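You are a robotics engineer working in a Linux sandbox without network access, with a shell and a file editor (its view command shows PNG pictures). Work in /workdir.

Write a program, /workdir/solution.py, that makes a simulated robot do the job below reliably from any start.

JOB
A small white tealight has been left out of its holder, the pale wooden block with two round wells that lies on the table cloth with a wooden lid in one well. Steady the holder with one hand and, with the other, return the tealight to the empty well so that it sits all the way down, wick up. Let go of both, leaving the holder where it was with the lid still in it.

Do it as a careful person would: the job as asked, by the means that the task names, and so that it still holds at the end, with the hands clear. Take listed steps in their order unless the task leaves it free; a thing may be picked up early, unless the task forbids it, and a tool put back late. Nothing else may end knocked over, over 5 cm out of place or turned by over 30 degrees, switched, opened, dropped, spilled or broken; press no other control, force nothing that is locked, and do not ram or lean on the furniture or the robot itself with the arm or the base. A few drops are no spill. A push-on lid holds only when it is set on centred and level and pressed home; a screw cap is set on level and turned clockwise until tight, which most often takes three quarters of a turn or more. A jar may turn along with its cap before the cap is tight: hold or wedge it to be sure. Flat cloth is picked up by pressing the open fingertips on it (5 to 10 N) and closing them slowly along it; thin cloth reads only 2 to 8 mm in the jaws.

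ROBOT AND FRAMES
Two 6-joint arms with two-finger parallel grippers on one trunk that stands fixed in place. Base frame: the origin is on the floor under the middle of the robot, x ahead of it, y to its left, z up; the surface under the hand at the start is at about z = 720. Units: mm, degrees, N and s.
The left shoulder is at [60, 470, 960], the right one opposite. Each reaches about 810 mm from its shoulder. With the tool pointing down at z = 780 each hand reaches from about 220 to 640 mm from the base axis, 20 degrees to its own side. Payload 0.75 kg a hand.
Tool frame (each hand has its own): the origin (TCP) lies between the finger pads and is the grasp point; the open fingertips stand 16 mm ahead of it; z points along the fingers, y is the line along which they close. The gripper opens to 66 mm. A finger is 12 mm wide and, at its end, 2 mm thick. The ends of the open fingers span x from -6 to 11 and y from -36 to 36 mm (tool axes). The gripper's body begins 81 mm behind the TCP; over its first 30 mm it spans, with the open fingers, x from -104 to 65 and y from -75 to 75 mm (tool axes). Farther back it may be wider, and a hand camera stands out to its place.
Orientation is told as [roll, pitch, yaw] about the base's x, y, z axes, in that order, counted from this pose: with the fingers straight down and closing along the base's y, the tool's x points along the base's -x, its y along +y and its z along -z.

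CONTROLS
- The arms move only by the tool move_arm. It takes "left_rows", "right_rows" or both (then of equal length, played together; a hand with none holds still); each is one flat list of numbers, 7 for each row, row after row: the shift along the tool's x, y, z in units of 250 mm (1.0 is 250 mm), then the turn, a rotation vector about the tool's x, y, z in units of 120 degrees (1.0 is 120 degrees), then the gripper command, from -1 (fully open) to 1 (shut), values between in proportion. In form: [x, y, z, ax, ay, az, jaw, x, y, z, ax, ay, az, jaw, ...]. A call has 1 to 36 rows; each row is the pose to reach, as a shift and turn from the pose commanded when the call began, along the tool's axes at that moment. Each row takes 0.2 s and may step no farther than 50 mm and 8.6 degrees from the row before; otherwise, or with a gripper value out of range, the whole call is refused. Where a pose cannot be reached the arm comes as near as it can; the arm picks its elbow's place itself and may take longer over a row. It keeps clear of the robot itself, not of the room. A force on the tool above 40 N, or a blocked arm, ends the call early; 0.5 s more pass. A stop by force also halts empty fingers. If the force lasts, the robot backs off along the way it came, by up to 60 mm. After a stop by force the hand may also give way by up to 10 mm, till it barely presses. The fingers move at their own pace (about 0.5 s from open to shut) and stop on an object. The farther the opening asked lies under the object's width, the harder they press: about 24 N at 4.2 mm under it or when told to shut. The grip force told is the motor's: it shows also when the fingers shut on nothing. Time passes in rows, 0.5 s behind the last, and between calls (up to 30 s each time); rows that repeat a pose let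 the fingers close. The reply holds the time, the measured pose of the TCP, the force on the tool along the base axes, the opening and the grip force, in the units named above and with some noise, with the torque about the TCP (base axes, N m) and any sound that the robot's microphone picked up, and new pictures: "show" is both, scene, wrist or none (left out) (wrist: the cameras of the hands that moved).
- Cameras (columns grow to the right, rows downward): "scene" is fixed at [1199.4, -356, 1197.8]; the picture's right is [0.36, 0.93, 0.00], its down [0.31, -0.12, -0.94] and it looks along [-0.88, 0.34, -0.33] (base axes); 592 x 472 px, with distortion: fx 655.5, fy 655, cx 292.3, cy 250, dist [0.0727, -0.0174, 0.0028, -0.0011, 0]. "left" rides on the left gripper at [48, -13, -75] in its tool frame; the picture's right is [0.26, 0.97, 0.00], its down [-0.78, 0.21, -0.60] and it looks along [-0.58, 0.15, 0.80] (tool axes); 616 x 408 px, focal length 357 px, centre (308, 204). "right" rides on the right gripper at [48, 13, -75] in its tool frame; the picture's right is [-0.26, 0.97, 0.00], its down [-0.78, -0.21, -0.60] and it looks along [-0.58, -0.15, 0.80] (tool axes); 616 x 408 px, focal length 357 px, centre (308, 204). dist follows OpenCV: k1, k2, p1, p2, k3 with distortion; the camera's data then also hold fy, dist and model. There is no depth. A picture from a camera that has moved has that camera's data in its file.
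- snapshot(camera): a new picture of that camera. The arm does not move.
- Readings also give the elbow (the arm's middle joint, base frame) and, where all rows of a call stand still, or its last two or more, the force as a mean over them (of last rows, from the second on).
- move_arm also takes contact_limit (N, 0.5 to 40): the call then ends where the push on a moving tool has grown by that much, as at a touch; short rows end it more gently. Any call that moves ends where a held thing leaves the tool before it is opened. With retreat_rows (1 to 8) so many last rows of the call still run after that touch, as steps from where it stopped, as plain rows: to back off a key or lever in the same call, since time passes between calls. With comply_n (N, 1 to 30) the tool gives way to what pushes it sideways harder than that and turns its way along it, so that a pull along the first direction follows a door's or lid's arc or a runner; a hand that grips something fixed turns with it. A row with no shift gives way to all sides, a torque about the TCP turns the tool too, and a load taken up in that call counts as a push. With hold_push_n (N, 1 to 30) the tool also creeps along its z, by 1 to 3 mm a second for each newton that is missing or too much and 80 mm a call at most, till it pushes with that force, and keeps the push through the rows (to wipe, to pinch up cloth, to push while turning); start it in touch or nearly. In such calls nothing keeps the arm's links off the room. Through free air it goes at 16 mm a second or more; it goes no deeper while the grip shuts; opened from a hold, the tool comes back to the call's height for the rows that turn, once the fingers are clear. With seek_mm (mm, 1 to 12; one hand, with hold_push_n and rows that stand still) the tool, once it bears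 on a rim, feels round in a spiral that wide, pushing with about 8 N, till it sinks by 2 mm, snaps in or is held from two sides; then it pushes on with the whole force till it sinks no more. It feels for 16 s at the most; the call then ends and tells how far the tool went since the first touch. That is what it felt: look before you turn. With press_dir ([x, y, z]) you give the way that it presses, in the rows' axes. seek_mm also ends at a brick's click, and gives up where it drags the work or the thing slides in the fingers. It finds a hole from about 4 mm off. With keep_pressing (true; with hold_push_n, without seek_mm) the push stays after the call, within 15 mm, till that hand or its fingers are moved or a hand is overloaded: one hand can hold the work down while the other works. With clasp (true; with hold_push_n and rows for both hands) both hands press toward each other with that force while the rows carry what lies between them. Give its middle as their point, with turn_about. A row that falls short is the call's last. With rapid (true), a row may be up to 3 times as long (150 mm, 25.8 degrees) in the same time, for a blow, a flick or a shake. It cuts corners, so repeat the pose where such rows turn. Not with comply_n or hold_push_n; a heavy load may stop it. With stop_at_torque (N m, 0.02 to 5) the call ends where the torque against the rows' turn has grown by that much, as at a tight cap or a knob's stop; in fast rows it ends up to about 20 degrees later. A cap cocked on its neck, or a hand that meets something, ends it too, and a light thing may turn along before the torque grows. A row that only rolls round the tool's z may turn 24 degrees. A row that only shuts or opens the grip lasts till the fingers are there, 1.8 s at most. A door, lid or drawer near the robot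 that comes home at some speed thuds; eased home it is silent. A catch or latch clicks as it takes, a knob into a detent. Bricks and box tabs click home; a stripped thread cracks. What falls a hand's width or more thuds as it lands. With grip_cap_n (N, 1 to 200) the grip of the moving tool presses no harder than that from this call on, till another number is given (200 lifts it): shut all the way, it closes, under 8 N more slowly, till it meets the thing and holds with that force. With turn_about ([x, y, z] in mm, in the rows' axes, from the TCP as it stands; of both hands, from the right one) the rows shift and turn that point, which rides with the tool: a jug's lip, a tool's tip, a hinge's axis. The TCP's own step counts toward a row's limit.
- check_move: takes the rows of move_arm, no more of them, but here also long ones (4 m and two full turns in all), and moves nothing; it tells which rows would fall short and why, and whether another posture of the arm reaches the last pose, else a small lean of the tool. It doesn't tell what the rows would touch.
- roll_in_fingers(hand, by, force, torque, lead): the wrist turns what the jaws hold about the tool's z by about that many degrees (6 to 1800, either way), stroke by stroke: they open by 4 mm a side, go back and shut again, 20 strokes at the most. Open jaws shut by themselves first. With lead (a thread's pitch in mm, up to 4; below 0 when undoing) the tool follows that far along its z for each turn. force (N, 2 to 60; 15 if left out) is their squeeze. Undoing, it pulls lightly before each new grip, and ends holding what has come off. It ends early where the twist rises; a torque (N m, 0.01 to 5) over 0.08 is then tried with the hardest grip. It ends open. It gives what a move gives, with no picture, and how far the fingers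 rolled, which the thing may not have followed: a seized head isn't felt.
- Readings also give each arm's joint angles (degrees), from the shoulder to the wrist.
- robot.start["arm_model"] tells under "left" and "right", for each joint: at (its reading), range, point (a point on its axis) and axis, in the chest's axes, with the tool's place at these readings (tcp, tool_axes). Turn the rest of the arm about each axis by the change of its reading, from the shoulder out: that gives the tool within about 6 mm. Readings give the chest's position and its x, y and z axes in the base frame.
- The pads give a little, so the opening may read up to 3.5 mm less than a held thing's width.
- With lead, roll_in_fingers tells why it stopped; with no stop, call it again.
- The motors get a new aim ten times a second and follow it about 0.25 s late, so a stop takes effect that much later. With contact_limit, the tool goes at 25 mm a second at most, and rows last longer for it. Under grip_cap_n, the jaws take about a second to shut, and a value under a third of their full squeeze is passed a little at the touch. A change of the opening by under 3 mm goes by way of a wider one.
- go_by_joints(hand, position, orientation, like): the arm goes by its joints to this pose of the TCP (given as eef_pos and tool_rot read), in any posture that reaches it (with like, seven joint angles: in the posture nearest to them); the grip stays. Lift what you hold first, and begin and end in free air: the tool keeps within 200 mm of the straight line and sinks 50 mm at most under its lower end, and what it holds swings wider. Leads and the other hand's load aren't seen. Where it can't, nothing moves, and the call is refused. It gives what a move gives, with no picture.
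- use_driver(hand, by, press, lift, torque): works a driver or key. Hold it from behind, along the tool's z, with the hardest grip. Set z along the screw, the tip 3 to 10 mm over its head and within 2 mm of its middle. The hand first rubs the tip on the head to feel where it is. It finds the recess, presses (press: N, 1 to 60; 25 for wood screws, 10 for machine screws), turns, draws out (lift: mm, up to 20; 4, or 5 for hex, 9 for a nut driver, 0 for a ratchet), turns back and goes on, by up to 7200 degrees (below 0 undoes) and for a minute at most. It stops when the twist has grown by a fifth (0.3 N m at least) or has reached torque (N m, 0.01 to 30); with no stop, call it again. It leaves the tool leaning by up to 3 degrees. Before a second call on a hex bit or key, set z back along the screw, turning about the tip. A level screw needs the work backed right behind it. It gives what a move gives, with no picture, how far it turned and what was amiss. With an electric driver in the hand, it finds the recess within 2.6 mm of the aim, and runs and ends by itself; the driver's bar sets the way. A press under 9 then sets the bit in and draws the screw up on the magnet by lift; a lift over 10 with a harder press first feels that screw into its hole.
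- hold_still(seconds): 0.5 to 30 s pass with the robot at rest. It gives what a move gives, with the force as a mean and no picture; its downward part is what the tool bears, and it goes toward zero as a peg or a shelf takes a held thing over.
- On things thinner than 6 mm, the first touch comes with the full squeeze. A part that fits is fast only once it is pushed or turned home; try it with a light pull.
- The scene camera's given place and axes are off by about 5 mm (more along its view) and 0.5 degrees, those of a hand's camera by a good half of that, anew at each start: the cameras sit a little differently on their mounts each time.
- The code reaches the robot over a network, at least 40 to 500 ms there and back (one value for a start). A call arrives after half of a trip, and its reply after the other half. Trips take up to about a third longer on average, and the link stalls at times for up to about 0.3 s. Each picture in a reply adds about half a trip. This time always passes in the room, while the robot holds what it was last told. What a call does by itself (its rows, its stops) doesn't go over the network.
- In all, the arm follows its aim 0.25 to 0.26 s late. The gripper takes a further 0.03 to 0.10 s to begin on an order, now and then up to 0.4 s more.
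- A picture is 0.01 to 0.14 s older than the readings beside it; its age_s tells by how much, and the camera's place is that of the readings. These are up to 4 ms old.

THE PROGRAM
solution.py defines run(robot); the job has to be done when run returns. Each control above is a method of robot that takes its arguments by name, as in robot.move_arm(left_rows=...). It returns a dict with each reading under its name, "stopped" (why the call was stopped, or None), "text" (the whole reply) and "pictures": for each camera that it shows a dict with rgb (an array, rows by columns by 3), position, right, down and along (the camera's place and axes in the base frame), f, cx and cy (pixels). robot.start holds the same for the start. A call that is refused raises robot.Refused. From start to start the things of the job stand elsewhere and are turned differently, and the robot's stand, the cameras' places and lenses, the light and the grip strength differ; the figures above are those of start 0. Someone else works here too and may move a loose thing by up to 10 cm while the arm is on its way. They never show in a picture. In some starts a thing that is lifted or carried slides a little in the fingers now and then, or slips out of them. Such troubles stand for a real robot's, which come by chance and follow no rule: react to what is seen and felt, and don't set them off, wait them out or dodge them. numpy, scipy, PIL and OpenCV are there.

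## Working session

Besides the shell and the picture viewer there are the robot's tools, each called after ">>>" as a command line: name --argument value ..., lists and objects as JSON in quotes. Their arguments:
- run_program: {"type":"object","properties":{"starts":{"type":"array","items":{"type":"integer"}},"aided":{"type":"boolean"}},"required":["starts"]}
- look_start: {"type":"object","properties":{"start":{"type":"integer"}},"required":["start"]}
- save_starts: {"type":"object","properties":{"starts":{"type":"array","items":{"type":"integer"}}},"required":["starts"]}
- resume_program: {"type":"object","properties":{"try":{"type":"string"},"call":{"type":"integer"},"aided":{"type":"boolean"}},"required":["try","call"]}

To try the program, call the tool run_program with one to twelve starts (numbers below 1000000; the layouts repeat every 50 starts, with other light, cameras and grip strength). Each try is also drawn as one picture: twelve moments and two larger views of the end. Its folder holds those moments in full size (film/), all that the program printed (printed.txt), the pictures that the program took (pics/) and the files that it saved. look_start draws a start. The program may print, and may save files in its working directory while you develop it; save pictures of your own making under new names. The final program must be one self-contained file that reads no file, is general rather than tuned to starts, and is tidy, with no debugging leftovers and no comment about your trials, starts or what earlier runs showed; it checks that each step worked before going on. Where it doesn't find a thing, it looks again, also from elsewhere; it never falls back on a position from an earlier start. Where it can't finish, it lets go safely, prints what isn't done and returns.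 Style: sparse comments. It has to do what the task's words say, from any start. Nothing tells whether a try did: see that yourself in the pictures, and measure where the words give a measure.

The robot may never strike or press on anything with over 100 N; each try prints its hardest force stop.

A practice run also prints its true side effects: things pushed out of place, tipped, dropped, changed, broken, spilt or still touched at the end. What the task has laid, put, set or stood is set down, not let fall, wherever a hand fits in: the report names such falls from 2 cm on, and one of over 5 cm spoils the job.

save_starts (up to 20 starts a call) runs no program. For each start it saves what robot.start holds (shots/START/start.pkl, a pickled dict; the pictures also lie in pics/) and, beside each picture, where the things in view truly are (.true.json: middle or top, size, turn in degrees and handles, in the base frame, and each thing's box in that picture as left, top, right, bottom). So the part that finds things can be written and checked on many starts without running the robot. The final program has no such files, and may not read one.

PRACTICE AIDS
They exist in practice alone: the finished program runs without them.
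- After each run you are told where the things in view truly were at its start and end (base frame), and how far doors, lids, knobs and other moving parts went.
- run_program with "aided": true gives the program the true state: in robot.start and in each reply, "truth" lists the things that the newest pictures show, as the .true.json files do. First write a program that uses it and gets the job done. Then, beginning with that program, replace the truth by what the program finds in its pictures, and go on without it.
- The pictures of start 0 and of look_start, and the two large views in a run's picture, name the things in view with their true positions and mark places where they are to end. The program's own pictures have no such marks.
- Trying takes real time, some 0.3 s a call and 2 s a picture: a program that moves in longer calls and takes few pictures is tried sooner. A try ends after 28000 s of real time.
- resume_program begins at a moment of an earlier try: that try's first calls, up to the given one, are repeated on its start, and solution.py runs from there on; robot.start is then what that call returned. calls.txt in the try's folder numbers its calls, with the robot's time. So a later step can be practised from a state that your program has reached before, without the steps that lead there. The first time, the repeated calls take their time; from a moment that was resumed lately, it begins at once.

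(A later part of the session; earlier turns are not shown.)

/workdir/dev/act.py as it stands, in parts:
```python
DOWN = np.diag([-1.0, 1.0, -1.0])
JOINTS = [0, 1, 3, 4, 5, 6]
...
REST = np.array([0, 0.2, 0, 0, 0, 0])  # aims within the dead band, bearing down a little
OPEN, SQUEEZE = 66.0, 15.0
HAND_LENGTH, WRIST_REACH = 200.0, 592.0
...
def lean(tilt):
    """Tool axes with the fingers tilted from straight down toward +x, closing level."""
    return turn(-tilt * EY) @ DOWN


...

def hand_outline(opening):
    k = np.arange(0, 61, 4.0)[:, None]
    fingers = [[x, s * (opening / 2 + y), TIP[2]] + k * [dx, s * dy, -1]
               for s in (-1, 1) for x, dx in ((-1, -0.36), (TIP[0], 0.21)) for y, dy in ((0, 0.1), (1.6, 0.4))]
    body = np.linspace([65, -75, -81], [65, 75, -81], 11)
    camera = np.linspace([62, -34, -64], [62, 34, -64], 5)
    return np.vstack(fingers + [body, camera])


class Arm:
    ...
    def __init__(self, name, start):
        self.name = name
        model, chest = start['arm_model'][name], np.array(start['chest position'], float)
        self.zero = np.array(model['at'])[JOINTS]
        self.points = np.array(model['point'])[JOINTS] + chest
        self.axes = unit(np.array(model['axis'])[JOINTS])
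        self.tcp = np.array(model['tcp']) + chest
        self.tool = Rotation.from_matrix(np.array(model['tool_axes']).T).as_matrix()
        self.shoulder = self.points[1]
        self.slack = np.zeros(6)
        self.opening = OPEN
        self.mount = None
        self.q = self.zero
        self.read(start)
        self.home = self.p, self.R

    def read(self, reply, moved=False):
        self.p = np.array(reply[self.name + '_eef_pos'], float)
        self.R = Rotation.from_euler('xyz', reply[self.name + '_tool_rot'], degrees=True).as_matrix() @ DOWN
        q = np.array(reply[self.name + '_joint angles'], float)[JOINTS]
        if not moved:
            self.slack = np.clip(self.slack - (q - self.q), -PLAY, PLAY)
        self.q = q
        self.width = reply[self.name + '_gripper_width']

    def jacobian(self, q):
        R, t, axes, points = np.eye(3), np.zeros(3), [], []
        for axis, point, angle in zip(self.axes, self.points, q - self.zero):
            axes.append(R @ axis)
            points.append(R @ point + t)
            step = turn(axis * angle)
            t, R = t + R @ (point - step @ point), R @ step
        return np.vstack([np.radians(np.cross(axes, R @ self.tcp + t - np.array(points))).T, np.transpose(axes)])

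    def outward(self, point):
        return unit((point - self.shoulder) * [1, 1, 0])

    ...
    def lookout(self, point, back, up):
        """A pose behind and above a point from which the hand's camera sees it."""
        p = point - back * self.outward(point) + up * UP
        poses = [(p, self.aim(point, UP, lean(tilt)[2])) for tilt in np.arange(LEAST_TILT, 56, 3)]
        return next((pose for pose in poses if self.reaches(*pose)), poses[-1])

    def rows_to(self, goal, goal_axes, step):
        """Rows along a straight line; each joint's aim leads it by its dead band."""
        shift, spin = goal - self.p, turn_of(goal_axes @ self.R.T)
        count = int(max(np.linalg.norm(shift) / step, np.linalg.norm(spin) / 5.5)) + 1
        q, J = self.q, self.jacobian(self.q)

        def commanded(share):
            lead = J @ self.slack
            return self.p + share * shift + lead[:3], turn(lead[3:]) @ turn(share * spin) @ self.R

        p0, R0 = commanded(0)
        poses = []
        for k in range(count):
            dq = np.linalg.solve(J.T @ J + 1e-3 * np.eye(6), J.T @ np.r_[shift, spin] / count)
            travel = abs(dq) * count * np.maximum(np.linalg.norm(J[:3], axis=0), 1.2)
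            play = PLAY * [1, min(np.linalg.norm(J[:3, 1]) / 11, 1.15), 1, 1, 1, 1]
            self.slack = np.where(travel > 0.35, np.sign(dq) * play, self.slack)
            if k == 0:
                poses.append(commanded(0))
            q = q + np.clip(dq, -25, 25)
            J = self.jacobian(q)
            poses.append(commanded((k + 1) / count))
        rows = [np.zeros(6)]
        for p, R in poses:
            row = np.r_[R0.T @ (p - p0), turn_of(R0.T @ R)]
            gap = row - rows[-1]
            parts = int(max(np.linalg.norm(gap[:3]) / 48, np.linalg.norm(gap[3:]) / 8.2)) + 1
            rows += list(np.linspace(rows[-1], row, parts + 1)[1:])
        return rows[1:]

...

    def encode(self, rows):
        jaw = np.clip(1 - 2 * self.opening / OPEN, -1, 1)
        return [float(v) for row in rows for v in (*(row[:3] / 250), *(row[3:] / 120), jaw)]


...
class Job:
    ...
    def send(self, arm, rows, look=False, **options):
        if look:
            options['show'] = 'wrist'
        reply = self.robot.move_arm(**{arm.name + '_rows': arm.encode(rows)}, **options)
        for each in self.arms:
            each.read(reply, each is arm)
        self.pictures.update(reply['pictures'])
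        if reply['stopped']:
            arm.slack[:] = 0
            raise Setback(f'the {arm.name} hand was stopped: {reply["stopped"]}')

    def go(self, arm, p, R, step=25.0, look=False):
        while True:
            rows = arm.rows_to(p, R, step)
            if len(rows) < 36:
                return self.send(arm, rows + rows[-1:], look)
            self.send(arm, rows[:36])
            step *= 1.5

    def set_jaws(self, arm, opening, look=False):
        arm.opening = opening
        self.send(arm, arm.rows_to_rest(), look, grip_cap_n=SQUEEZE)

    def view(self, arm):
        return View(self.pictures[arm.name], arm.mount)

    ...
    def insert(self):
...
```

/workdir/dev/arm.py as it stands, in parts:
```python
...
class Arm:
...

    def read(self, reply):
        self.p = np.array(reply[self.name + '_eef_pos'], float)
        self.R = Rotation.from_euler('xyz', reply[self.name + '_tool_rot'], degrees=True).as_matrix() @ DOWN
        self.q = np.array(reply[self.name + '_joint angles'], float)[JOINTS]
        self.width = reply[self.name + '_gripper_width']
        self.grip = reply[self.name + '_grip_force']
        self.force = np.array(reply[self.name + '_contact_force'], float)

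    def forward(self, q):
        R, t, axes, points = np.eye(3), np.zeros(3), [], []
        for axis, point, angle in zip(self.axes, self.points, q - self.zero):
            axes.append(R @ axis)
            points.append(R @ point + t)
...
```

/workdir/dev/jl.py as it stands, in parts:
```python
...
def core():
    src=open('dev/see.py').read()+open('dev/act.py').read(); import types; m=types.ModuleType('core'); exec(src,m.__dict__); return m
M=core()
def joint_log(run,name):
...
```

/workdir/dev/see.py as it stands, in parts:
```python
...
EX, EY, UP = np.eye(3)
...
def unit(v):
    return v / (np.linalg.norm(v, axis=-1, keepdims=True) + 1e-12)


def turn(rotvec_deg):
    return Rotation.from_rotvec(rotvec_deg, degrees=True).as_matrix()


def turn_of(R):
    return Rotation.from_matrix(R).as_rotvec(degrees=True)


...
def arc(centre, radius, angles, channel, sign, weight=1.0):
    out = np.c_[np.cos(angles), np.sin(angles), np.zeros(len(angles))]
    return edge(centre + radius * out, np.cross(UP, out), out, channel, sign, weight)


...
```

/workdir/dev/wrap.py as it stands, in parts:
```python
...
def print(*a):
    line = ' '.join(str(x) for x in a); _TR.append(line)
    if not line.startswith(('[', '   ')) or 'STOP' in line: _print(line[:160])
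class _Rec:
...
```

```bash
cd /workdir; cat > dev/feet.sh <<'E'
for d in "$@"; do echo $d; grep -E "FOOT|enter_well|Looking|STOP" $d/trace.txt | sed -E 's/\] bring_over_well .*FOOT//; s/ H .*//; s/tilt/t/' | cut -c1-70 | tr '\n' ' ' | tr -s ' ' | sed 's/enter_well \(True\|False\)/\1\n/g'; echo; done
E
sh dev/feet.sh runs/010_start*; grep -n -B22 -A12 "STOP" runs/010_start15/trace.txt | cut -c1-170; grep -B14 -A14 Looking runs/010_start1/trace.txt | cut -c1-150
```

```text
runs/010_start0
[17 [-10.3 2. 15. ] t 0.4 [18 [-3.9 3.5 9.9] t 0.5 [19 [-1.9 1.4 6.1] t 0.3 [20 [-1.6 -0.8 1.4] t 0.7 [21 [-0.2 -0.9 2.1] t 0.2 [22 [-1. 0.4 1.8] t 0.2 [23 [-0.8 0.4 -3.1] t 0.5 [24 [-0. 0.2 -5.7] t 0.9 [24] True
 
runs/010_start1
Looking again: the tealight is no longer where it was [39 [-9.9 5. 10.4] t 0.9 [40 [-7.6 4.3 18. ] t 1.3 [41 [-4.7 1.6 3. ] t 0.5 [42 [-2.6 1.3 6.1] t 0.3 [43 [-0.7 0.4 1.7] t 0.5 [44 [ 0.4 -0.3 -2.2] t 0.4 [45 [-1.6 -0.8 -6.9] t 1.3 [45] True
 
runs/010_start15
[16 [-8.4 4.9 12.7] t 0.7 [17 [-4.5 2.5 11.7] t 0.8 [18 [-2. 1.5 6.1] t 0.9 [19 [-2. 0.3 2.4] t 0.5 [20 [-0. 0.5 2.4] t 0.7 [21 [1.8 0.2 0.9] t 0.9 [22 [ 3.2 0.7 -5.8] t 21.5 [23 [0.4 1.2 0.7] t 3.6 [23] False
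 [25 [-10.6 4.6 14.9] t 1.6 [26 [-10.5 4.3 18.9] t 1.8 [27 [-11.8 4.3 13.7] t 1.3 STOP 28 stopped in row 2 (left hand): the force on the tool passed Looking again: the left hand was stopped: stopped in row 2 (left hand) [43 [-8.7 2. 14.6] t 1.1 [44 [-5.6 2.2 11. ] t 0.0 [45 [-2. 2. 5.] t 0.3 [46 [-1.9 0.8 1. ] t 0.5 [47 [-0.3 -0.8 1.5] t 0.4 [48 [-1.5 0.7 4.8] t 0.1 [49 [-0.3 -0.6 -4.5] t 0.6 [49] True
 
runs/010_start2
[16 [-6.7 4.3 16.9] t 0.5 [17 [-6.6 2.2 9.9] t 0.4 [18 [-3.2 0.9 5.7] t 0.6 [19 [-0.8 0.3 2.3] t 0.5 [20 [1.2 0.3 1.2] t 0.8 [21 [1. 0.3 0.1] t 4.4 [21] False
 [23 [-9.1 4.4 16. ] t 1.9 [24 [-3.6 2.9 9.9] t 0.2 [25 [-0.6 1.1 6. ] t 0.4 [26 [-2.6 -0.8 0.7] t 0.1 [27 [-1.6 -0.4 2.9] t 0.6 [28 [1.2 0.1 0.1] t 0.4 [29 [-0.5 0.1 -5.4] t 0.7 [29] True
 
runs/010_start9
[16 [-7.9 5.6 15.7] t 0.3 [17 [-2.8 3.2 10.9] t 0.1 [18 [-2.2 0.9 5.1] t 0.2 [19 [-1.2 -0.7 2.2] t 0.4 [20 [ 0. -0.1 -3.5] t 0.3 [21 [-0.7 0.3 -5.5] t 0.7 [21] True
 
57-[22] go left [472.6 -22.5 777.1] miss [-0.2  1.7 -4. ] [-0.5 -0.1  0.2] q5 31
58-[22] see_in_hand [ 1.6  0.8 12.1] ax [-9.1  1.8] 0.00/0.00 sup 0.54 w 36.8
59-[22] bring_over_well ((0, 0, -3), 1.5) FOOT [ 3.2  0.7 -5.8] tilt 21.5 H [479.  -48.4 753.6] ax [2.6 2.5] 0.90/0.24
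60-      truth 23 [('woo', [471.0, -50.0, 737.0], 0), ('tea', [473.0, -28.0, 761.0], 3)]
61-[23] go left [477.  -26.3 775. ] miss [-4.1 -0.2  4.9] [-3.1 -3.  -1.2] q5 70
62-[23] see_in_hand [ 2.5 -0.  10.5] ax [-10.2   0.5] 0.00/0.00 sup 0.91 w 36.8
63-[23] bring_over_well ((0, 0, -6), 1.5) FOOT [0.4 1.2 0.7] tilt 3.6 H [473.3 -50.3 753.3] ax [2.8 2.3] 0.89/0.35
64-[23] enter_well False
65-      truth 24 [('woo', [471.0, -50.0, 737.0], 0), ('tea', [474.0, -26.0, 772.0], 3)]
66-[24] go left [472.9 -26.5 793.9] miss [ 1.   1.  -2.8] [0.2 0.2 0.4] q5 73
67-      truth 25 [('woo', [471.0, -50.0, 737.0], 0), ('tea', [469.0, -17.0, 775.0], 1)]
68-[25] go left [472.2 -18.3 794.9] miss [-2.3  1.5 -1.2] [-0.5 -0.5 -0.2] q5 76
69-[25] see_in_hand [ 2.6  0.5 10.9] ax [-9.5  0.7] 0.00/0.00 sup 0.80 w 36.8
70-[25] bring_over_well ((-8, 4, 16), 15) FOOT [-10.6   4.6  14.9] tilt 1.6 H [472.6 -51.  752.5] ax [2.6 1.9] 0.93/0.31
71-      truth 26 [('woo', [471.0, -50.0, 737.0], 0), ('tea', [469.0, -18.0, 779.0], 0)]
72-[26] go left [471.6 -23.5 788.9] miss [-1.5  6.3  8.6] [-1.3 -0.6  2.5] q5 77
73-[26] see_in_hand [ 2.7  0.3 10.6] ax [-9.3  0.7] 0.00/0.00 sup 0.82 w 36.8
74-[26] bring_over_well ((-5, 2.2, 10),) FOOT [-10.5   4.3  18.9] tilt 1.8 H [472.4 -51.4 752.6] ax [2.7 1.9] 0.92/0.33
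75-      truth 27 [('woo', [471.0, -50.0, 737.0], 0), ('tea', [468.0, -17.0, 774.0], 1)]
76-[27] go left [472.  -26.8 784.3] miss [-2.9 10.4  8.3] [-1.2 -0.7  2.2] q5 76
77-[27] see_in_hand [ 2.4  0.4 10.7] ax [-9.5  0.7] 0.00/0.00 sup 0.82 w 36.8
78-[27] bring_over_well ((-2.6, 0.8, 5.5),) FOOT [-11.8   4.3  13.7] tilt 1.3 H [472.7 -51.3 752.8] ax [2.5 1.8] 0.94/0.29
79:   STOP 28 stopped in row 2 (left hand): the force on the tool passed its limit at 40 N (the readings are from after the stop); the commanded pose is now the measured 
80-      truth 28 [('woo', [471.0, -50.0, 737.0], 0), ('tea', [466.0, -14.0, 766.0], 1)]
81-Looking again: the left hand was stopped: stopped in row 2 (left hand): the force on the tool passed its limit at 40 N (the readings are from after the stop); the comm
82-      truth 29 [('woo', [471.0, -50.0, 737.0], 0), ('tea', [466.0, -14.0, 772.0], 1)]
83-[29] go left [466.9 -14.2 792.8] miss [ 0.   0.4 -1.8] [-0.2 -0.3  0. ] q5 76
84-      truth 30 [('woo', [471.0, -50.0, 737.0], 0), ('tea', [380.0, -22.0, 779.0], 2)]
85-[30] go left [380.4 -23.5 797.9] miss [0.2 1.9 0.2] [0.3 0.1 0.2] q5 61
86-      truth 31 [('woo', [471.0, -50.0, 737.0], 0), ('tea', [380.0, -25.0, 738.0], 2)]
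87-[31] go left [380.4 -23.7 757.1] miss [ 0.4 -0.5 -0.6] [ 0.1  0.  -0.4] q5 58
88-      truth 32 [('woo', [471.0, -50.0, 737.0], 0), ('tea', [379.0, -24.0, 729.0], 2)]
89-[32] go left [380.4 -23.7 748.1] miss [-0.9  0.1 -0.4] [ 0.3  0.2 -0.1] q5 57
90-      truth 33 [('woo', [471.0, -50.0, 737.0], 0), ('tea', [379.0, -24.0, 728.0], 0)]
91-[33] set_jaws left 56 -> 55.8
[5] go right [ 426.2 -129.6  754.8] miss [ 0.1 -0.1 -0.8] [ 0.  -0.   0.5] q5 49
[5] close_in [425.3 -95.6 759.5] ax [-1.3 -2.1] 0.96/1.00
      truth 6 [('woo', [421.0, -100.0, 737.0], 0), ('tea', [373.0, 40.0, 728.0], 0)]
[6] set_jaws right 0 -> 44.7
[7] go left [385.5 -15.5 835.3] miss [-2.1  1.8 -6.6] [ 0.8  0.4 -0.1] q5 27
[7] search_holder [ 426.1 -101.2  752.2] ax [0.5 0.5] 0.97/0.94
[8] go left [409.7 -55.9 794. ] miss [ 0.2  2.2 -1.3] [ 0.2 -0.2 -0.2] q5 30
[8] inspect_holder [ 425.5 -100.1  752.6] ax [0.6 0.4] 0.90/0.88
   seated False [-0.1  0.2 -4.8] 0.10 [14.4 36.1]
[9] go left [354.2 100.  812. ] miss [ 1.4 -3.9  3.6] [-0.4 -0.3  0.1] q5 10
[9] sight_cup [377.5  41.6 736.7] ax [0.5 0.4] 0.95/1.00
[9] plan_grip (np.float64(31.0), 0, 58)
      truth 10 [('woo', [421.0, -100.0, 737.0], 0), ('tea', [316.0, -27.0, 728.0], 0)]
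[10] go left [355.9  70.6 788.4] miss [0.4 0.7 0.6] [-0.5 -0.   0.3] q5 8
Looking again: the tealight is no longer where it was
      truth 11 [('woo', [421.0, -100.0, 737.0], 0), ('tea', [313.0, -30.0, 728.0], 0)]
[11] set_jaws left 58 -> 58.0
[12] go left [355.6  71.6 820. ] miss [-0.1  0.1 -0.8] [-0.  -0.  -0.1] q5 14
[13] go left [409.1 -54.8 794.4] miss [-0.5  1.2 -3.8] [0.4 0.3 0.2] q5 30
[13] inspect_holder [ 425.5 -100.4  752.1] ax [0.8 0.3] 0.89/0.89
   seated False [-0.2  0.4 -4.9] 0.10 [21.4 36.4]
      truth 15 [('woo', [421.0, -100.0, 736.0], 0), ('tea', [313.0, -30.0, 728.0], 0)]
[15] set_jaws right 66.0 -> 65.5
[16] go right [ 427.9 -154.9  798.4] miss [ 0.2  0.1 -0.9] [0.1 0.2 0.1] q5 51
[17] go right [ 430.6 -224.7  865. ] miss [-1.6  0.1  0.7] [ 0.3  0.1 -0. ] q5 59
[18] go left [396.4 133.7 970.4] miss [ 0.3  0.7 -0.5] [-0.5  0.3 -0.4] q5 84
[19] go right [ 397.7 -227.2 1029.6] miss [-1.2 -0.4  1.8] [-0.5 -0.4  0. ] q5 88
[21] go left [274.1 200.5 870. ] miss [ 1.2 -1.   4. ] [-0.4 -1.   0.2] q5 11
[22] go left [428.8 185.  870. ] miss [-2.1 -0.2 -3.8] [ 0.2  0.7 -0.2] q5 19
```

```bash
cd /workdir; cat > dev/ins.py <<'E'
import sys; sys.path.insert(0,'dev')
from jl import *
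np.set_printoptions(formatter={'float':lambda x:f'{x:5.2f}'},linewidth=250)
for run in sys.argv[1:]:
    print(run); L={o['n']:o for o in joint_log(run,'left')}; T=open(run+'/trace.txt').read()
    for m in re.finditer(r'\[(\d+)\] go left \[(.*?)\] miss \[(.*?)\] \[(.*?)\].*\n.*see_in_hand \[(.*?)\].*\n.*bring_over_well \(\((.*?)\).*FOOT \[(.*?)\] tilt (\S+)',T):
        o=L[int(m[1])]; u=M.unit((o['p']-[60,470,0])*[1,1,0]); F=np.c_[u,np.cross(M.UP,u),M.UP]
        f=lambda k:np.array(m[k].replace(',',' ').split(),float)
        print(m[1],'aim',f(6),'vis-err',f(7)-f(6),'read-err',f(3)@F,'dq',o['dq'][[0,1,2,4]],'e',o['e'][[0,1,2,4]],'hand',f(5)[[0,2]])
E
python3 dev/ins.py runs/010_start2 runs/010_start15 runs/010_start0 runs/010_start9 | cut -c1-200
```

```text
runs/010_start2
16 aim [-8.00  4.00 16.00] vis-err [ 1.30  0.30  0.90] read-err [ 1.50  0.01  1.30] dq [ 7.40 -6.90 12.60 -4.20] e [ 0.07 -2.32  0.99 -0.57] hand [ 2.40 11.00]
17 aim [-5.00  2.20 10.00] vis-err [-1.60  0.00 -0.10] read-err [-2.01  0.48 -0.30] dq [ 0.10  0.80 -0.10 -0.60] e [ 0.28  0.46 -0.28 -0.37] hand [ 2.20 11.10]
18 aim [-2.60  0.80  5.50] vis-err [-0.60  0.10  0.20] read-err [-0.78 -0.05  0.30] dq [ 0.30  1.00 -1.00  0.00] e [ 0.16  0.62 -0.53  0.14] hand [ 2.10 11.10]
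19 aim [-1.00  0.00  2.00] vis-err [ 0.20  0.30  0.30] read-err [ 0.21  0.46  0.10] dq [ 0.10  0.80 -0.90  0.10] e [ 0.21  0.60 -0.46  0.09] hand [ 2.40 10.90]
20 aim [ 0.00  0.00 -2.50] vis-err [ 1.20  0.30  3.70] read-err [ 2.29  0.44  3.70] dq [ 0.00  0.60 -0.80  0.00] e [ 0.22  0.74 -0.00 -0.64] hand [ 2.20 11.10]
21 aim [ 0.00  0.00 -3.00] vis-err [ 1.00  0.30  3.10] read-err [ 0.96  0.30  2.80] dq [ 0.00  0.10  0.20 -0.60] e [ 0.28  0.99  0.75 -0.74] hand [ 2.70 10.80]
23 aim [-8.00  4.00 16.00] vis-err [-1.10  0.40  0.00] read-err [-1.02 -0.37  0.20] dq [-0.70 -0.70 -2.00  6.40] e [-0.13 -1.89 -0.59  0.16] hand [ 2.80 10.70]
24 aim [-5.00  2.20 10.00] vis-err [ 1.40  0.70 -0.10] read-err [ 0.48  0.15  0.00] dq [ 0.10  2.30 -4.00  3.50] e [ 0.24  0.57 -0.55  0.27] hand [ 2.80 10.60]
25 aim [-2.60  0.80  5.50] vis-err [ 2.00  0.30  0.50] read-err [ 3.00  0.05  0.40] dq [ 0.30  1.10 -1.10 -0.30] e [ 0.18  0.17  0.27 -0.30] hand [ 2.70 10.90]
26 aim [-1.00  0.00  2.00] vis-err [-1.60 -0.80 -1.30] read-err [-2.87 -0.39 -1.20] dq [ 0.20  0.00  0.80 -0.40] e [ 0.14  0.43  0.33 -0.33] hand [ 2.80 10.70]
27 aim [-1.00  0.00  2.00] vis-err [-0.60 -0.40  0.90] read-err [-0.23 -0.32  0.40] dq [-0.10  0.20 -0.80  0.80] e [-0.14  0.36 -0.05 -0.42] hand [ 3.10 10.60]
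28 aim [ 0.00  0.00 -2.50] vis-err [ 1.20  0.10  2.60] read-err [ 0.73  0.33  3.20] dq [ 0.00  0.70 -0.70 -0.10] e [-0.08  0.70 -0.14 -0.80] hand [ 3.00 10.60]
29 aim [ 0.00  0.00 -3.00] vis-err [-0.50  0.10 -2.40] read-err [ 0.41  0.57 -2.80] dq [-0.10  0.50  0.20 -0.70] e [-0.02  0.35  0.69 -0.58] hand [ 3.00 10.40]
runs/010_start15
16 aim [-8.00  4.00 16.00] vis-err [-0.40  0.90 -3.30] read-err [ 0.25 -0.48 -3.40] dq [ 9.00 10.40 -21.20 11.30] e [ 0.08  0.39 -0.55  0.55] hand [ 1.20 12.30]
17 aim [-5.00  2.20 10.00] vis-err [ 0.50  0.30  1.70] read-err [ 0.14  0.01  1.40] dq [ 0.20  0.80 -1.40  0.50] e [ 0.16  0.55 -0.51  0.40] hand [ 1.30 12.30]
18 aim [-2.60  0.80  5.50] vis-err [ 0.60  0.70  0.60] read-err [ 0.29  0.80  0.60] dq [ 0.30  1.00 -0.70 -0.30] e [ 0.14  0.59 -0.48 -0.06] hand [ 1.20 12.40]
19 aim [-1.00  0.00  2.00] vis-err [-1.00  0.30  0.40] read-err [-1.11  0.54  0.30] dq [ 0.10  0.40 -0.30  0.00] e [ 0.17  0.77 -0.69 -0.23] hand [ 1.30 12.50]
20 aim [-1.00  0.00  2.00] vis-err [ 1.00  0.50  0.40] read-err [ 0.81  0.50  0.50] dq [ 0.00  0.40 -0.70  0.30] e [ 0.22  0.66 -0.37 -0.01] hand [ 1.30 12.50]
21 aim [ 0.00  0.00 -2.50] vis-err [ 1.80  0.20  3.40] read-err [ 3.32  0.22  3.30] dq [ 0.10  0.80 -1.20  0.30] e [ 0.22  0.43  0.75 -1.15] hand [ 1.20 12.10]
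22 aim [ 0.00  0.00 -3.00] vis-err [ 3.20  0.70 -2.80] read-err [-1.43  0.94 -4.00] dq [-0.10  0.00  1.80 -2.20] e [ 0.34  0.52  0.26  0.39] hand [ 1.60 12.10]
23 aim [ 0.00  0.00 -6.00] vis-err [ 0.40  1.20  6.70] read-err [-2.47 -3.28  4.90] dq [ 0.10 16.30 -38.80 39.90] e [-0.27 72.14 -144.51 77.61] hand [ 2.50 10.50]
25 aim [-8.00  4.00 16.00] vis-err [-2.60  0.60 -1.10] read-err [-2.63 -0.79 -1.20] dq [-0.30  0.00 -0.80  3.60] e [-0.25 -33.53 68.34 -29.19] hand [ 2.60 10.90]
26 aim [-5.00  2.20 10.00] vis-err [-5.50  2.10  8.90] read-err [-5.79  2.91  8.60] dq [ 0.00 -0.20 -0.40  0.50] e [ 0.26 -19.94 42.67 -15.69] hand [ 2.70 10.60]
27 aim [-2.60  0.80  5.50] vis-err [-9.20  3.50  8.20] read-err [-9.83  4.47  8.30] dq [ 0.00  0.20  0.50 -0.40] e [ 0.68 -18.82 37.64 -12.82] hand [ 2.40 10.70]
43 aim [-8.00  4.00 16.00] vis-err [-0.70 -2.00 -1.40] read-err [ 0.06 -3.33 -0.80] dq [-6.80  8.60 -18.00  9.60] e [ 0.23 15.13 -30.35 22.70] hand [ 1.70 11.10]
44 aim [-5.00  2.20 10.00] vis-err [-0.60  0.00  1.00] read-err [-0.63 -0.12  1.10] dq [ 0.10  1.40 -2.40  1.80] e [ 0.53 15.99 -31.68 22.94] hand [ 1.90 11.20]
45 aim [-2.60  0.80  5.50] vis-err [ 0.60  1.20 -0.50] read-err [ 0.74  1.34 -0.60] dq [ 0.00  1.40 -1.50  0.20] e [ 0.71 16.00 -31.86 23.09] hand [ 2.10 11.00]
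46 aim [-1.00  0.00  2.00] vis-err [-0.90  0.80 -1.00] read-err [-1.28  0.81 -0.70] dq [ 0.10  0.40 -0.20  0.00] e [ 0.79 15.95 -31.83 22.79] hand [ 2.10 10.90]
47 aim [-1.00  0.00  2.00] vis-err [ 0.70 -0.80 -0.50] read-err [ 0.55 -0.59 -0.90] dq [ 0.20  0.20 -0.40  0.00] e [ 0.72 16.05 -32.25 23.32] hand [ 1.70 10.80]
48 aim [-1.00  0.00  2.00] vis-err [-0.50  0.70  2.80] read-err [-0.25  0.48  2.60] dq [ 0.00 -0.50  0.40  0.00] e [ 0.44 14.66 -33.12 23.72] hand [ 1.80 10.90]
49 aim [ 0.00  0.00 -2.50] vis-err [-0.30 -0.60 -2.00] read-err [ 0.74  0.42 -2.10] dq [ 0.00  1.40 -0.70 -0.80] e [ 0.75 15.95 -32.18 23.20] hand [ 2.40 10.10]
runs/010_start0
17 aim [-8.00  4.00 16.00] vis-err [-2.30 -2.00 -1.00] read-err [-2.41 -1.08 -1.90] dq [-6.00 10.20 -22.00 13.00] e [-0.22  0.68 -0.75  0.36] hand [ 3.20  9.70]
18 aim [-5.00  2.20 10.00] vis-err [ 1.10  1.30 -0.10] read-err [ 0.80  0.41  0.10] dq [-0.10  1.60 -2.00  0.50] e [-0.16  0.60 -0.50  0.22] hand [ 3.20  9.70]
19 aim [-2.60  0.80  5.50] vis-err [ 0.70  0.60  0.60] read-err [ 0.55  0.59  0.50] dq [ 0.30  0.80 -0.90  0.30] e [ 0.17  0.51 -0.11 -0.72] hand [ 3.30  9.50]
20 aim [-1.00  0.00  2.00] vis-err [-0.60 -0.80 -0.60] read-err [ 0.09 -0.56 -0.40] dq [ 0.20  0.60 -0.20 -0.40] e [ 0.13  0.50 -0.19 -0.51] hand [ 3.50  9.70]
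21 aim [-1.00  0.00  2.00] vis-err [ 0.80 -0.90  0.10] read-err [-0.25 -0.68 -0.20] dq [ 0.10  0.00 -0.10 -0.30] e [-0.27  0.58 -0.47  0.30] hand [ 3.30  9.70]
22 aim [-1.00  0.00  2.00] vis-err [ 0.00  0.40 -0.20] read-err [ 0.52  0.37  0.00] dq [-0.20  0.00  0.10  0.20] e [-0.21 -2.11  0.60 -0.52] hand [ 3.30  9.50]
23 aim [ 0.00  0.00 -2.50] vis-err [-0.80  0.40 -0.60] read-err [-0.53  0.63 -0.80] dq [ 0.00  0.70 -0.40 -0.40] e [ 0.13  0.42 -0.26 -0.38] hand [ 3.60  9.10]
24 aim [ 0.00  0.00 -6.00] vis-err [-0.00  0.20  0.30] read-err [ 0.21  0.46  0.60] dq [ 0.00  0.50 -0.40  0.00] e [ 0.20  0.47 -0.20 -0.48] hand [ 3.70  9.40]
runs/010_start9
16 aim [-8.00  4.00 16.00] vis-err [ 0.10  1.60 -0.30] read-err [-0.85  1.72 -0.80] dq [ 5.70  2.60 -6.10  4.60] e [ 0.19  0.74 -0.97  0.61] hand [ 1.90  9.60]
17 aim [-5.00  2.20 10.00] vis-err [ 2.20  1.00  0.90] read-err [ 1.94  0.82  1.10] dq [ 0.30  1.40 -1.80  0.60] e [ 0.30  0.48 -0.09 -0.62] hand [ 1.60  9.40]
18 aim [-2.60  0.80  5.50] vis-err [ 0.40  0.10 -0.40] read-err [ 0.42  0.07 -0.20] dq [ 0.20  0.80 -0.30 -0.30] e [ 0.28  0.37  0.15 -0.84] hand [ 2.00  9.30]
19 aim [-1.00  0.00  2.00] vis-err [-0.20 -0.70  0.20] read-err [ 0.10 -0.56  0.60] dq [ 0.20  0.50 -0.40 -0.20] e [ 0.19  0.46  0.05 -0.74] hand [ 1.90  9.40]
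20 aim [ 0.00  0.00 -2.50] vis-err [ 0.00 -0.10 -1.00] read-err [-0.89 -0.22 -1.40] dq [ 0.00  0.90 -0.40 -0.30] e [-0.10  0.44 -0.18 -0.57] hand [ 1.30 10.00]
21 aim [ 0.00  0.00 -6.00] vis-err [-0.70  0.30  0.50] read-err [ 0.36 -0.01  0.30] dq [-0.10  0.30 -0.10 -0.30] e [-0.08  0.42 -0.05 -0.67] hand [ 2.20  8.90]
```

```bash
cd /workdir; python3 - <<'E'
s=open('dev/act.py').read()
def rep(a,b):
    global s
    assert s.count(a)>=1,a
    s=s.replace(a,b)
a=s.index("PLAY ="); b=s.index("OPEN, SQUEEZE")
s=s[:a]+'''BASE, SHOULDER, WRIST = 0, 1, 4
# Degrees by which friction makes each joint trail its aim: as a rule, and at most.
LAG = np.array([0.15, 1.3, 0.4, 0.12, 0.3, 0.08])
MOST_LAG = np.array([0.3, 1.55, 0.7, 0.3, 0.6, 0.2])
REST = np.array([0, 0.2, 0, 0, 0, 0])  # a joint at rest is aimed where it is; the shoulder bears down a little
'''+s[b:]
rep("""        self.slack = np.zeros(6)
        self.opening = OPEN
        self.mount = None
        self.q = self.zero
""","""        self.opening = OPEN
        self.mount = self.command = None
""")
a=s.index("    def read(self"); b=s.index("    def jacobian")
s=s[:a]+'''    def read(self, reply):
        self.p = np.array(reply[self.name + '_eef_pos'], float)
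        self.R = Rotation.from_euler('xyz', reply[self.name + '_tool_rot'], degrees=True).as_matrix() @ DOWN
        self.q = np.array(reply[self.name + '_joint angles'], float)[JOINTS]
        self.width = reply[self.name + '_gripper_width']
        self.J = self.jacobian(self.q)
        if self.command is None or reply['stopped']:
            self.command = self.p, self.R
        gap = np.r_[self.command[0] - self.p, turn_of(self.command[1] @ self.R.T)]
        self.lag = np.clip(joint_motion(self.J, gap), -MOST_LAG, MOST_LAG)

'''+s[b:]
a=s.index("    def rows_to(self"); b=s.index("    def encode")
s=s[:a]+'''    def nudged(self, point, shift, least):
        """The pose in which base, shoulder and wrist alone have shifted a point; least in mm for each."""
        J = self.J[:, [BASE, SHOULDER, WRIST]]
        levers = J[:3] + np.radians(np.cross(J[3:].T, point - self.p)).T
        dq = np.linalg.solve(levers, shift)
        motion = J @ np.where(abs(dq) * np.linalg.norm(levers, axis=0) > least, dq, 0)
        return self.p + motion[:3], turn(motion[3:]) @ self.R

    def rows_to(self, goal, goal_axes, step):
        """Rows along a straight line; the aim of each moving joint leads it by its lag."""
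        shift, spin = goal - self.p, turn_of(goal_axes @ self.R.T)
        count = int(max(np.linalg.norm(shift) / step, np.linalg.norm(spin) / 5.5)) + 1
        q, J, lag = self.q, self.J, self.lag

        def commanded(share):
            lead = J @ lag
            return self.p + share * shift + lead[:3], turn(lead[3:]) @ turn(share * spin) @ self.R

        p0, R0 = commanded(0)
        poses = []
        for k in range(count):
            dq = joint_motion(J, np.r_[shift, spin] / count)
            levers = np.maximum(np.linalg.norm(J[:3], axis=0), 1.2)
            lead = LAG * [1, min(levers[SHOULDER] / 11, 1.1), 1, 1, 1, 1]
            if count < 4:
                lead = np.maximum(lead, np.sign(dq) * lag)
            lag = np.where(abs(dq) * count * levers > 0.25, np.sign(dq) * lead, REST)
            if k == 0:
                poses.append(commanded(0))
            q = q + np.clip(dq, -25, 25)
            J = self.jacobian(q)
            poses.append(commanded((k + 1) / count))
        self.command = poses[-1]
        rows = [np.zeros(6)]
        for p, R in poses:
            row = np.r_[R0.T @ (p - p0), turn_of(R0.T @ R)]
            gap = row - rows[-1]
            parts = int(max(np.linalg.norm(gap[:3]) / 48, np.linalg.norm(gap[3:]) / 8.2)) + 1
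            rows += list(np.linspace(rows[-1], row, parts + 1)[1:])
        return rows[1:]

'''+s[b:]
rep("def hand_outline","""def joint_motion(J, motion):
    return np.linalg.solve(J.T @ J + 1e-3 * np.eye(6), J.T @ motion)


def hand_outline""")
rep("each.read(reply, each is arm)","each.read(reply)")
rep("            arm.slack[:] = 0\n","")
a=s.index("    def go(self"); b=s.index("    def view(self")
s=s[:a]+'''    def go(self, arm, p, R, step=25.0, look=False):
        rows = arm.rows_to(p, R, step)
        while len(rows) > 35:
            step *= 1.3
            rows = arm.rows_to(p, R, step)
        self.send(arm, rows + rows[-1:], look)

    def set_jaws(self, arm, opening, look=False):
        arm.opening = opening
        self.send(arm, arm.rows_to(arm.p, arm.R, 1) * 1, look, grip_cap_n=SQUEEZE)

'''.replace(" * 1,",",")+s[b:]
open('dev/act.py','w').write(s)
E
cat > dev/x1.py <<'E'


def _exp(robot):
    job = Job(robot); A = job.arms[0]; rng = np.random.default_rng(1)
    P, R = A.lookout(np.array([440, -50, 753.]), 0, 60)
    job.go(A, P + 30 * UP, R)
    u = A.outward(P); F = np.c_[u, np.cross(UP, u), UP]
    np.set_printoptions(precision=2)
    local = np.array([2, 0, 10.]) + 16 * lean(31).T @ -UP
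    foot = lambda: A.p + A.R @ local
    W = P + R @ local
    for trial in range(10):
        for off in ((-4, 2, 16), (0, 1, 8), (1, 0, 4)):
            job.go(A, P + F @ off, R, step=4)
        out = []
        for i in range(7):
            f = (foot() - W) @ F; arc = A.J[:3, 1] + np.radians(np.cross(A.J[3:, 1], foot() - A.p)); arc = arc @ F
            at = (f - arc * f[2] / arc[2])[:2]; out.append(f'{at}z{f[2]:.1f}')
            if (abs(at) < 0.4).all(): break
            job.go(A, *A.nudged(foot(), F @ np.r_[-at, 0], (0.35, 99, 0.4)), step=1)
        job.go(A, *A.nudged(foot(), F @ arc * (-2.5 - f[2]) / arc[2], (99, 0, 99)), step=1.5)
        f = (foot() - W) @ F
        print(' ', ' '.join(out), '->', (f - arc * f[2] / arc[2])[:2], f'z{f[2]:.1f}')
_run = _exp
E
sed -i 's/_print(line\[:160\])/_print(line[:230])/' dev/wrap.py
cat dev/see.py dev/act.py dev/wrap.py dev/x1.py > solution.py; python3 -c "import solution"
```

```text
(no output)
```

>>> run_program --starts '[2,15]' --aided true

```text
start 2: the program ran to its end; ended at 136 s after 77 calls; force stops 0; side effects: none; picture: runs/011_start2/film.png
truly, at the start (base frame, mm): wooden holder block middle [420.0, -50.0, 736.0], turned -90.0 degrees; tealight middle [508.0, 2.0, 728.0], turned -152.0 degrees; block top [420.0, -29.0, 735.0], turned -90.0 degrees; round wooden lid middle [420.0, -72.0, 740.0], turned -90.0 degrees; beeswax block middle [650.0, -230.0, 732.0], turned -78.0 degrees; felt waxing block middle [600.0, 180.0, 735.0], turned -98.0 degrees; foil wrapping sheet middle [410.0, -450.0, 721.0], its own corners [[338.0, -355.0, 721.0], [324.0, -534.0, 720.0], [484.0, -545.0, 720.0], [495.0, -367.0, 721.0]], 100% lying open; sanding block middle [670.0,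 -100.0, 735.0], turned -15.0 degrees
truly, at the end (base frame, mm): wooden holder block middle [420.0, -50.0, 736.0], turned -90.0 degrees; tealight middle [508.0, 2.0, 728.0], turned -152.0 degrees; block top [420.0, -29.0, 735.0], turned -90.0 degrees; round wooden lid middle [420.0, -72.0, 740.0], turned -90.0 degrees; sanding block middle [670.0, -100.0, 735.0], turned -15.0 degrees; beeswax block middle [650.0, -230.0, 732.0], turned -78.0 degrees; felt waxing block middle [600.0, 180.0, 735.0], turned -98.0 degrees; foil wrapping sheet middle [410.0, -450.0, 721.0], its own corners [[338.0, -355.0, 721.0], [324.0, -534.0, 720.0], [484.0, -545.0, 720.0], [495.0, -367.0, 721.0]], 100% lying open
  [-0.82 -0.62]z2.2 [ 0.2  -0.17]z2.6 -> [ 0.22 -0.8 ] z-9.7
  [-0.31 -0.18]z0.7 -> [-1.22 -0.08] z-9.0
  [ 0.63 -1.1 ]z1.3 [-0.64  0.25]z-0.9 [-0.63  0.43]z-0.8 [0.66 0.34]z-0.1 [0.71 0.21]z-0.2 [-2.68  0.24]z-2.1 [0.05 0.55]z-0.9 -> [0.89 0.18] z-4.8
  [ 1.08 -0.72]z1.3 [-1.34  0.89]z-0.2 [-0.43  0.97]z0.6 [-0.17  0.01]z0.7 -> [0.62 0.89] z-6.1
  [ 0.41 -0.04]z4.5 [-0.99 -0.1 ]z2.5 [-0.6   0.08]z3.0 [1.69 0.78]z4.7 [0.36 0.09]z3.4 -> [0.3  0.07] z-9.1
  [ 1.75 -0.9 ]z2.5 [0.56 0.86]z1.6 [-1.12 -0.03]z1.1 [-0.84 -0.22]z1.5 [ 2.52 -0.65]z3.6 [1.19 0.46]z2.6 [-0.19 -1.31]z1.7 -> [ 0.17 -1.93] z-6.2
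  [ 2.19 -1.28]z4.8 [ 0.88 -0.95]z3.8 [0.54 0.01]z3.8 [-1.79  1.1 ]z2.5 [ 0.21 -1.67]z5.1 [ 0.24 -1.58]z5.2 [0.35 0.21]z5.1 -> [ 0.91 -0.29] z-5.5
  [-0.53 -0.35]z2.0 [-0.36 -0.38]z2.2 -> [-0.41 -0.64] z-4.8
  [-0.08  0.01]z1.8 -> [-0.54 -0.34] z-6.5
  [ 1.44 -0.08]z3.8 [ 1.46 -0.27]z3.8 [-1.85 -0.43]z1.9 [-0.75 -0.4 ]z2.6 [-0.67 -0.38]z2.8 [ 2.53 -1.04]z4.4 [-2.09 -1.15]z1.7 -> [-0.07 -1.49] z-1.3

start 15: the program ran to its end; ended at 124 s after 69 calls; force stops 0; side effects: none; picture: runs/011_start15/film.png
truly, at the start (base frame, mm): wooden holder block middle [470.0, -50.0, 736.0], turned -90.0 degrees; tealight middle [494.0, 85.0, 728.0], turned -35.0 degrees; block top [470.0, -29.0, 735.0], turned -90.0 degrees; round wooden lid middle [470.0, -72.0, 740.0], turned -90.0 degrees; felt waxing block middle [650.0, 180.0, 735.0], turned -98.0 degrees
truly, at the end (base frame, mm): wooden holder block middle [470.0, -50.0, 736.0], turned -90.0 degrees; tealight middle [494.0, 85.0, 728.0], turned -35.0 degrees; block top [470.0, -29.0, 735.0], turned -90.0 degrees; round wooden lid middle [470.0, -72.0, 740.0], turned -90.0 degrees; sanding block middle [720.0, -100.0, 735.0], turned -15.0 degrees; felt waxing block middle [650.0, 180.0, 735.0], turned -98.0 degrees; beeswax block middle [700.0, -230.0, 732.0], turned -78.0 degrees; foil wrapping sheet middle [460.0, -450.0, 721.0], its own corners [[388.0, -355.0, 721.0], [374.0, -534.0, 720.0], [534.0, -545.0, 720.0], [545.0, -367.0, 721.0]], 100% lying open
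  [ 1.29 -1.58]z3.1 [ 1.19 -0.23]z4.2 [-0.62 -0.4 ]z2.9 [ 0.45 -0.23]z4.7 [ 0.59 -0.21]z4.7 [ 0.48 -0.23]z4.6 [-1.58 -0.85]z3.0 -> [-0.37  0.05] z-7.6
  [-0.8   0.31]z-0.6 [0.03 0.04]z-0.2 -> [-0.6   0.13] z-9.5
  [ 1.3  -0.78]z2.1 [0.12 0.54]z1.6 [-0.12 -0.05]z1.3 -> [-0.12 -0.84] z-4.7
  [1.12 0.78]z3.5 [-0.62 -1.01]z2.1 [-0.71  0.27]z2.2 [ 1.15 -0.21]z3.5 [-0.66 -0.85]z2.6 [-0.74 -0.28]z2.6 [ 1.03 -0.56]z3.3 -> [-1.57 -0.15] z-9.6
  [ 1.9  -0.11]z2.7 [-0.11  0.06]z0.3 -> [-0.03 -0.7 ] z-8.0
  [ 0.48 -0.68]z1.6 [-1.21 -0.03]z0.6 [-0.98  0.45]z1.1 [1.35 0.22]z2.0 [-0.54  0.97]z0.2 [0.09 0.98]z0.5 [-0.47  0.13]z-0.3 -> [0.14 0.71] z-4.1
  [0.56 0.45]z0.4 [ 0.26 -0.37]z0.5 -> [ 0.2  -1.09] z-6.2
  [0.29 0.11]z0.9 -> [ 0.51 -0.8 ] z-6.5
  [ 0.04 -1.17]z1.8 [-0.38  0.41]z0.6 [0.38 0.16]z0.6 -> [-0.59  0.91] z-6.7
  [0.29 0.23]z2.0 -> [ 0.9  -0.48] z-6.0
```

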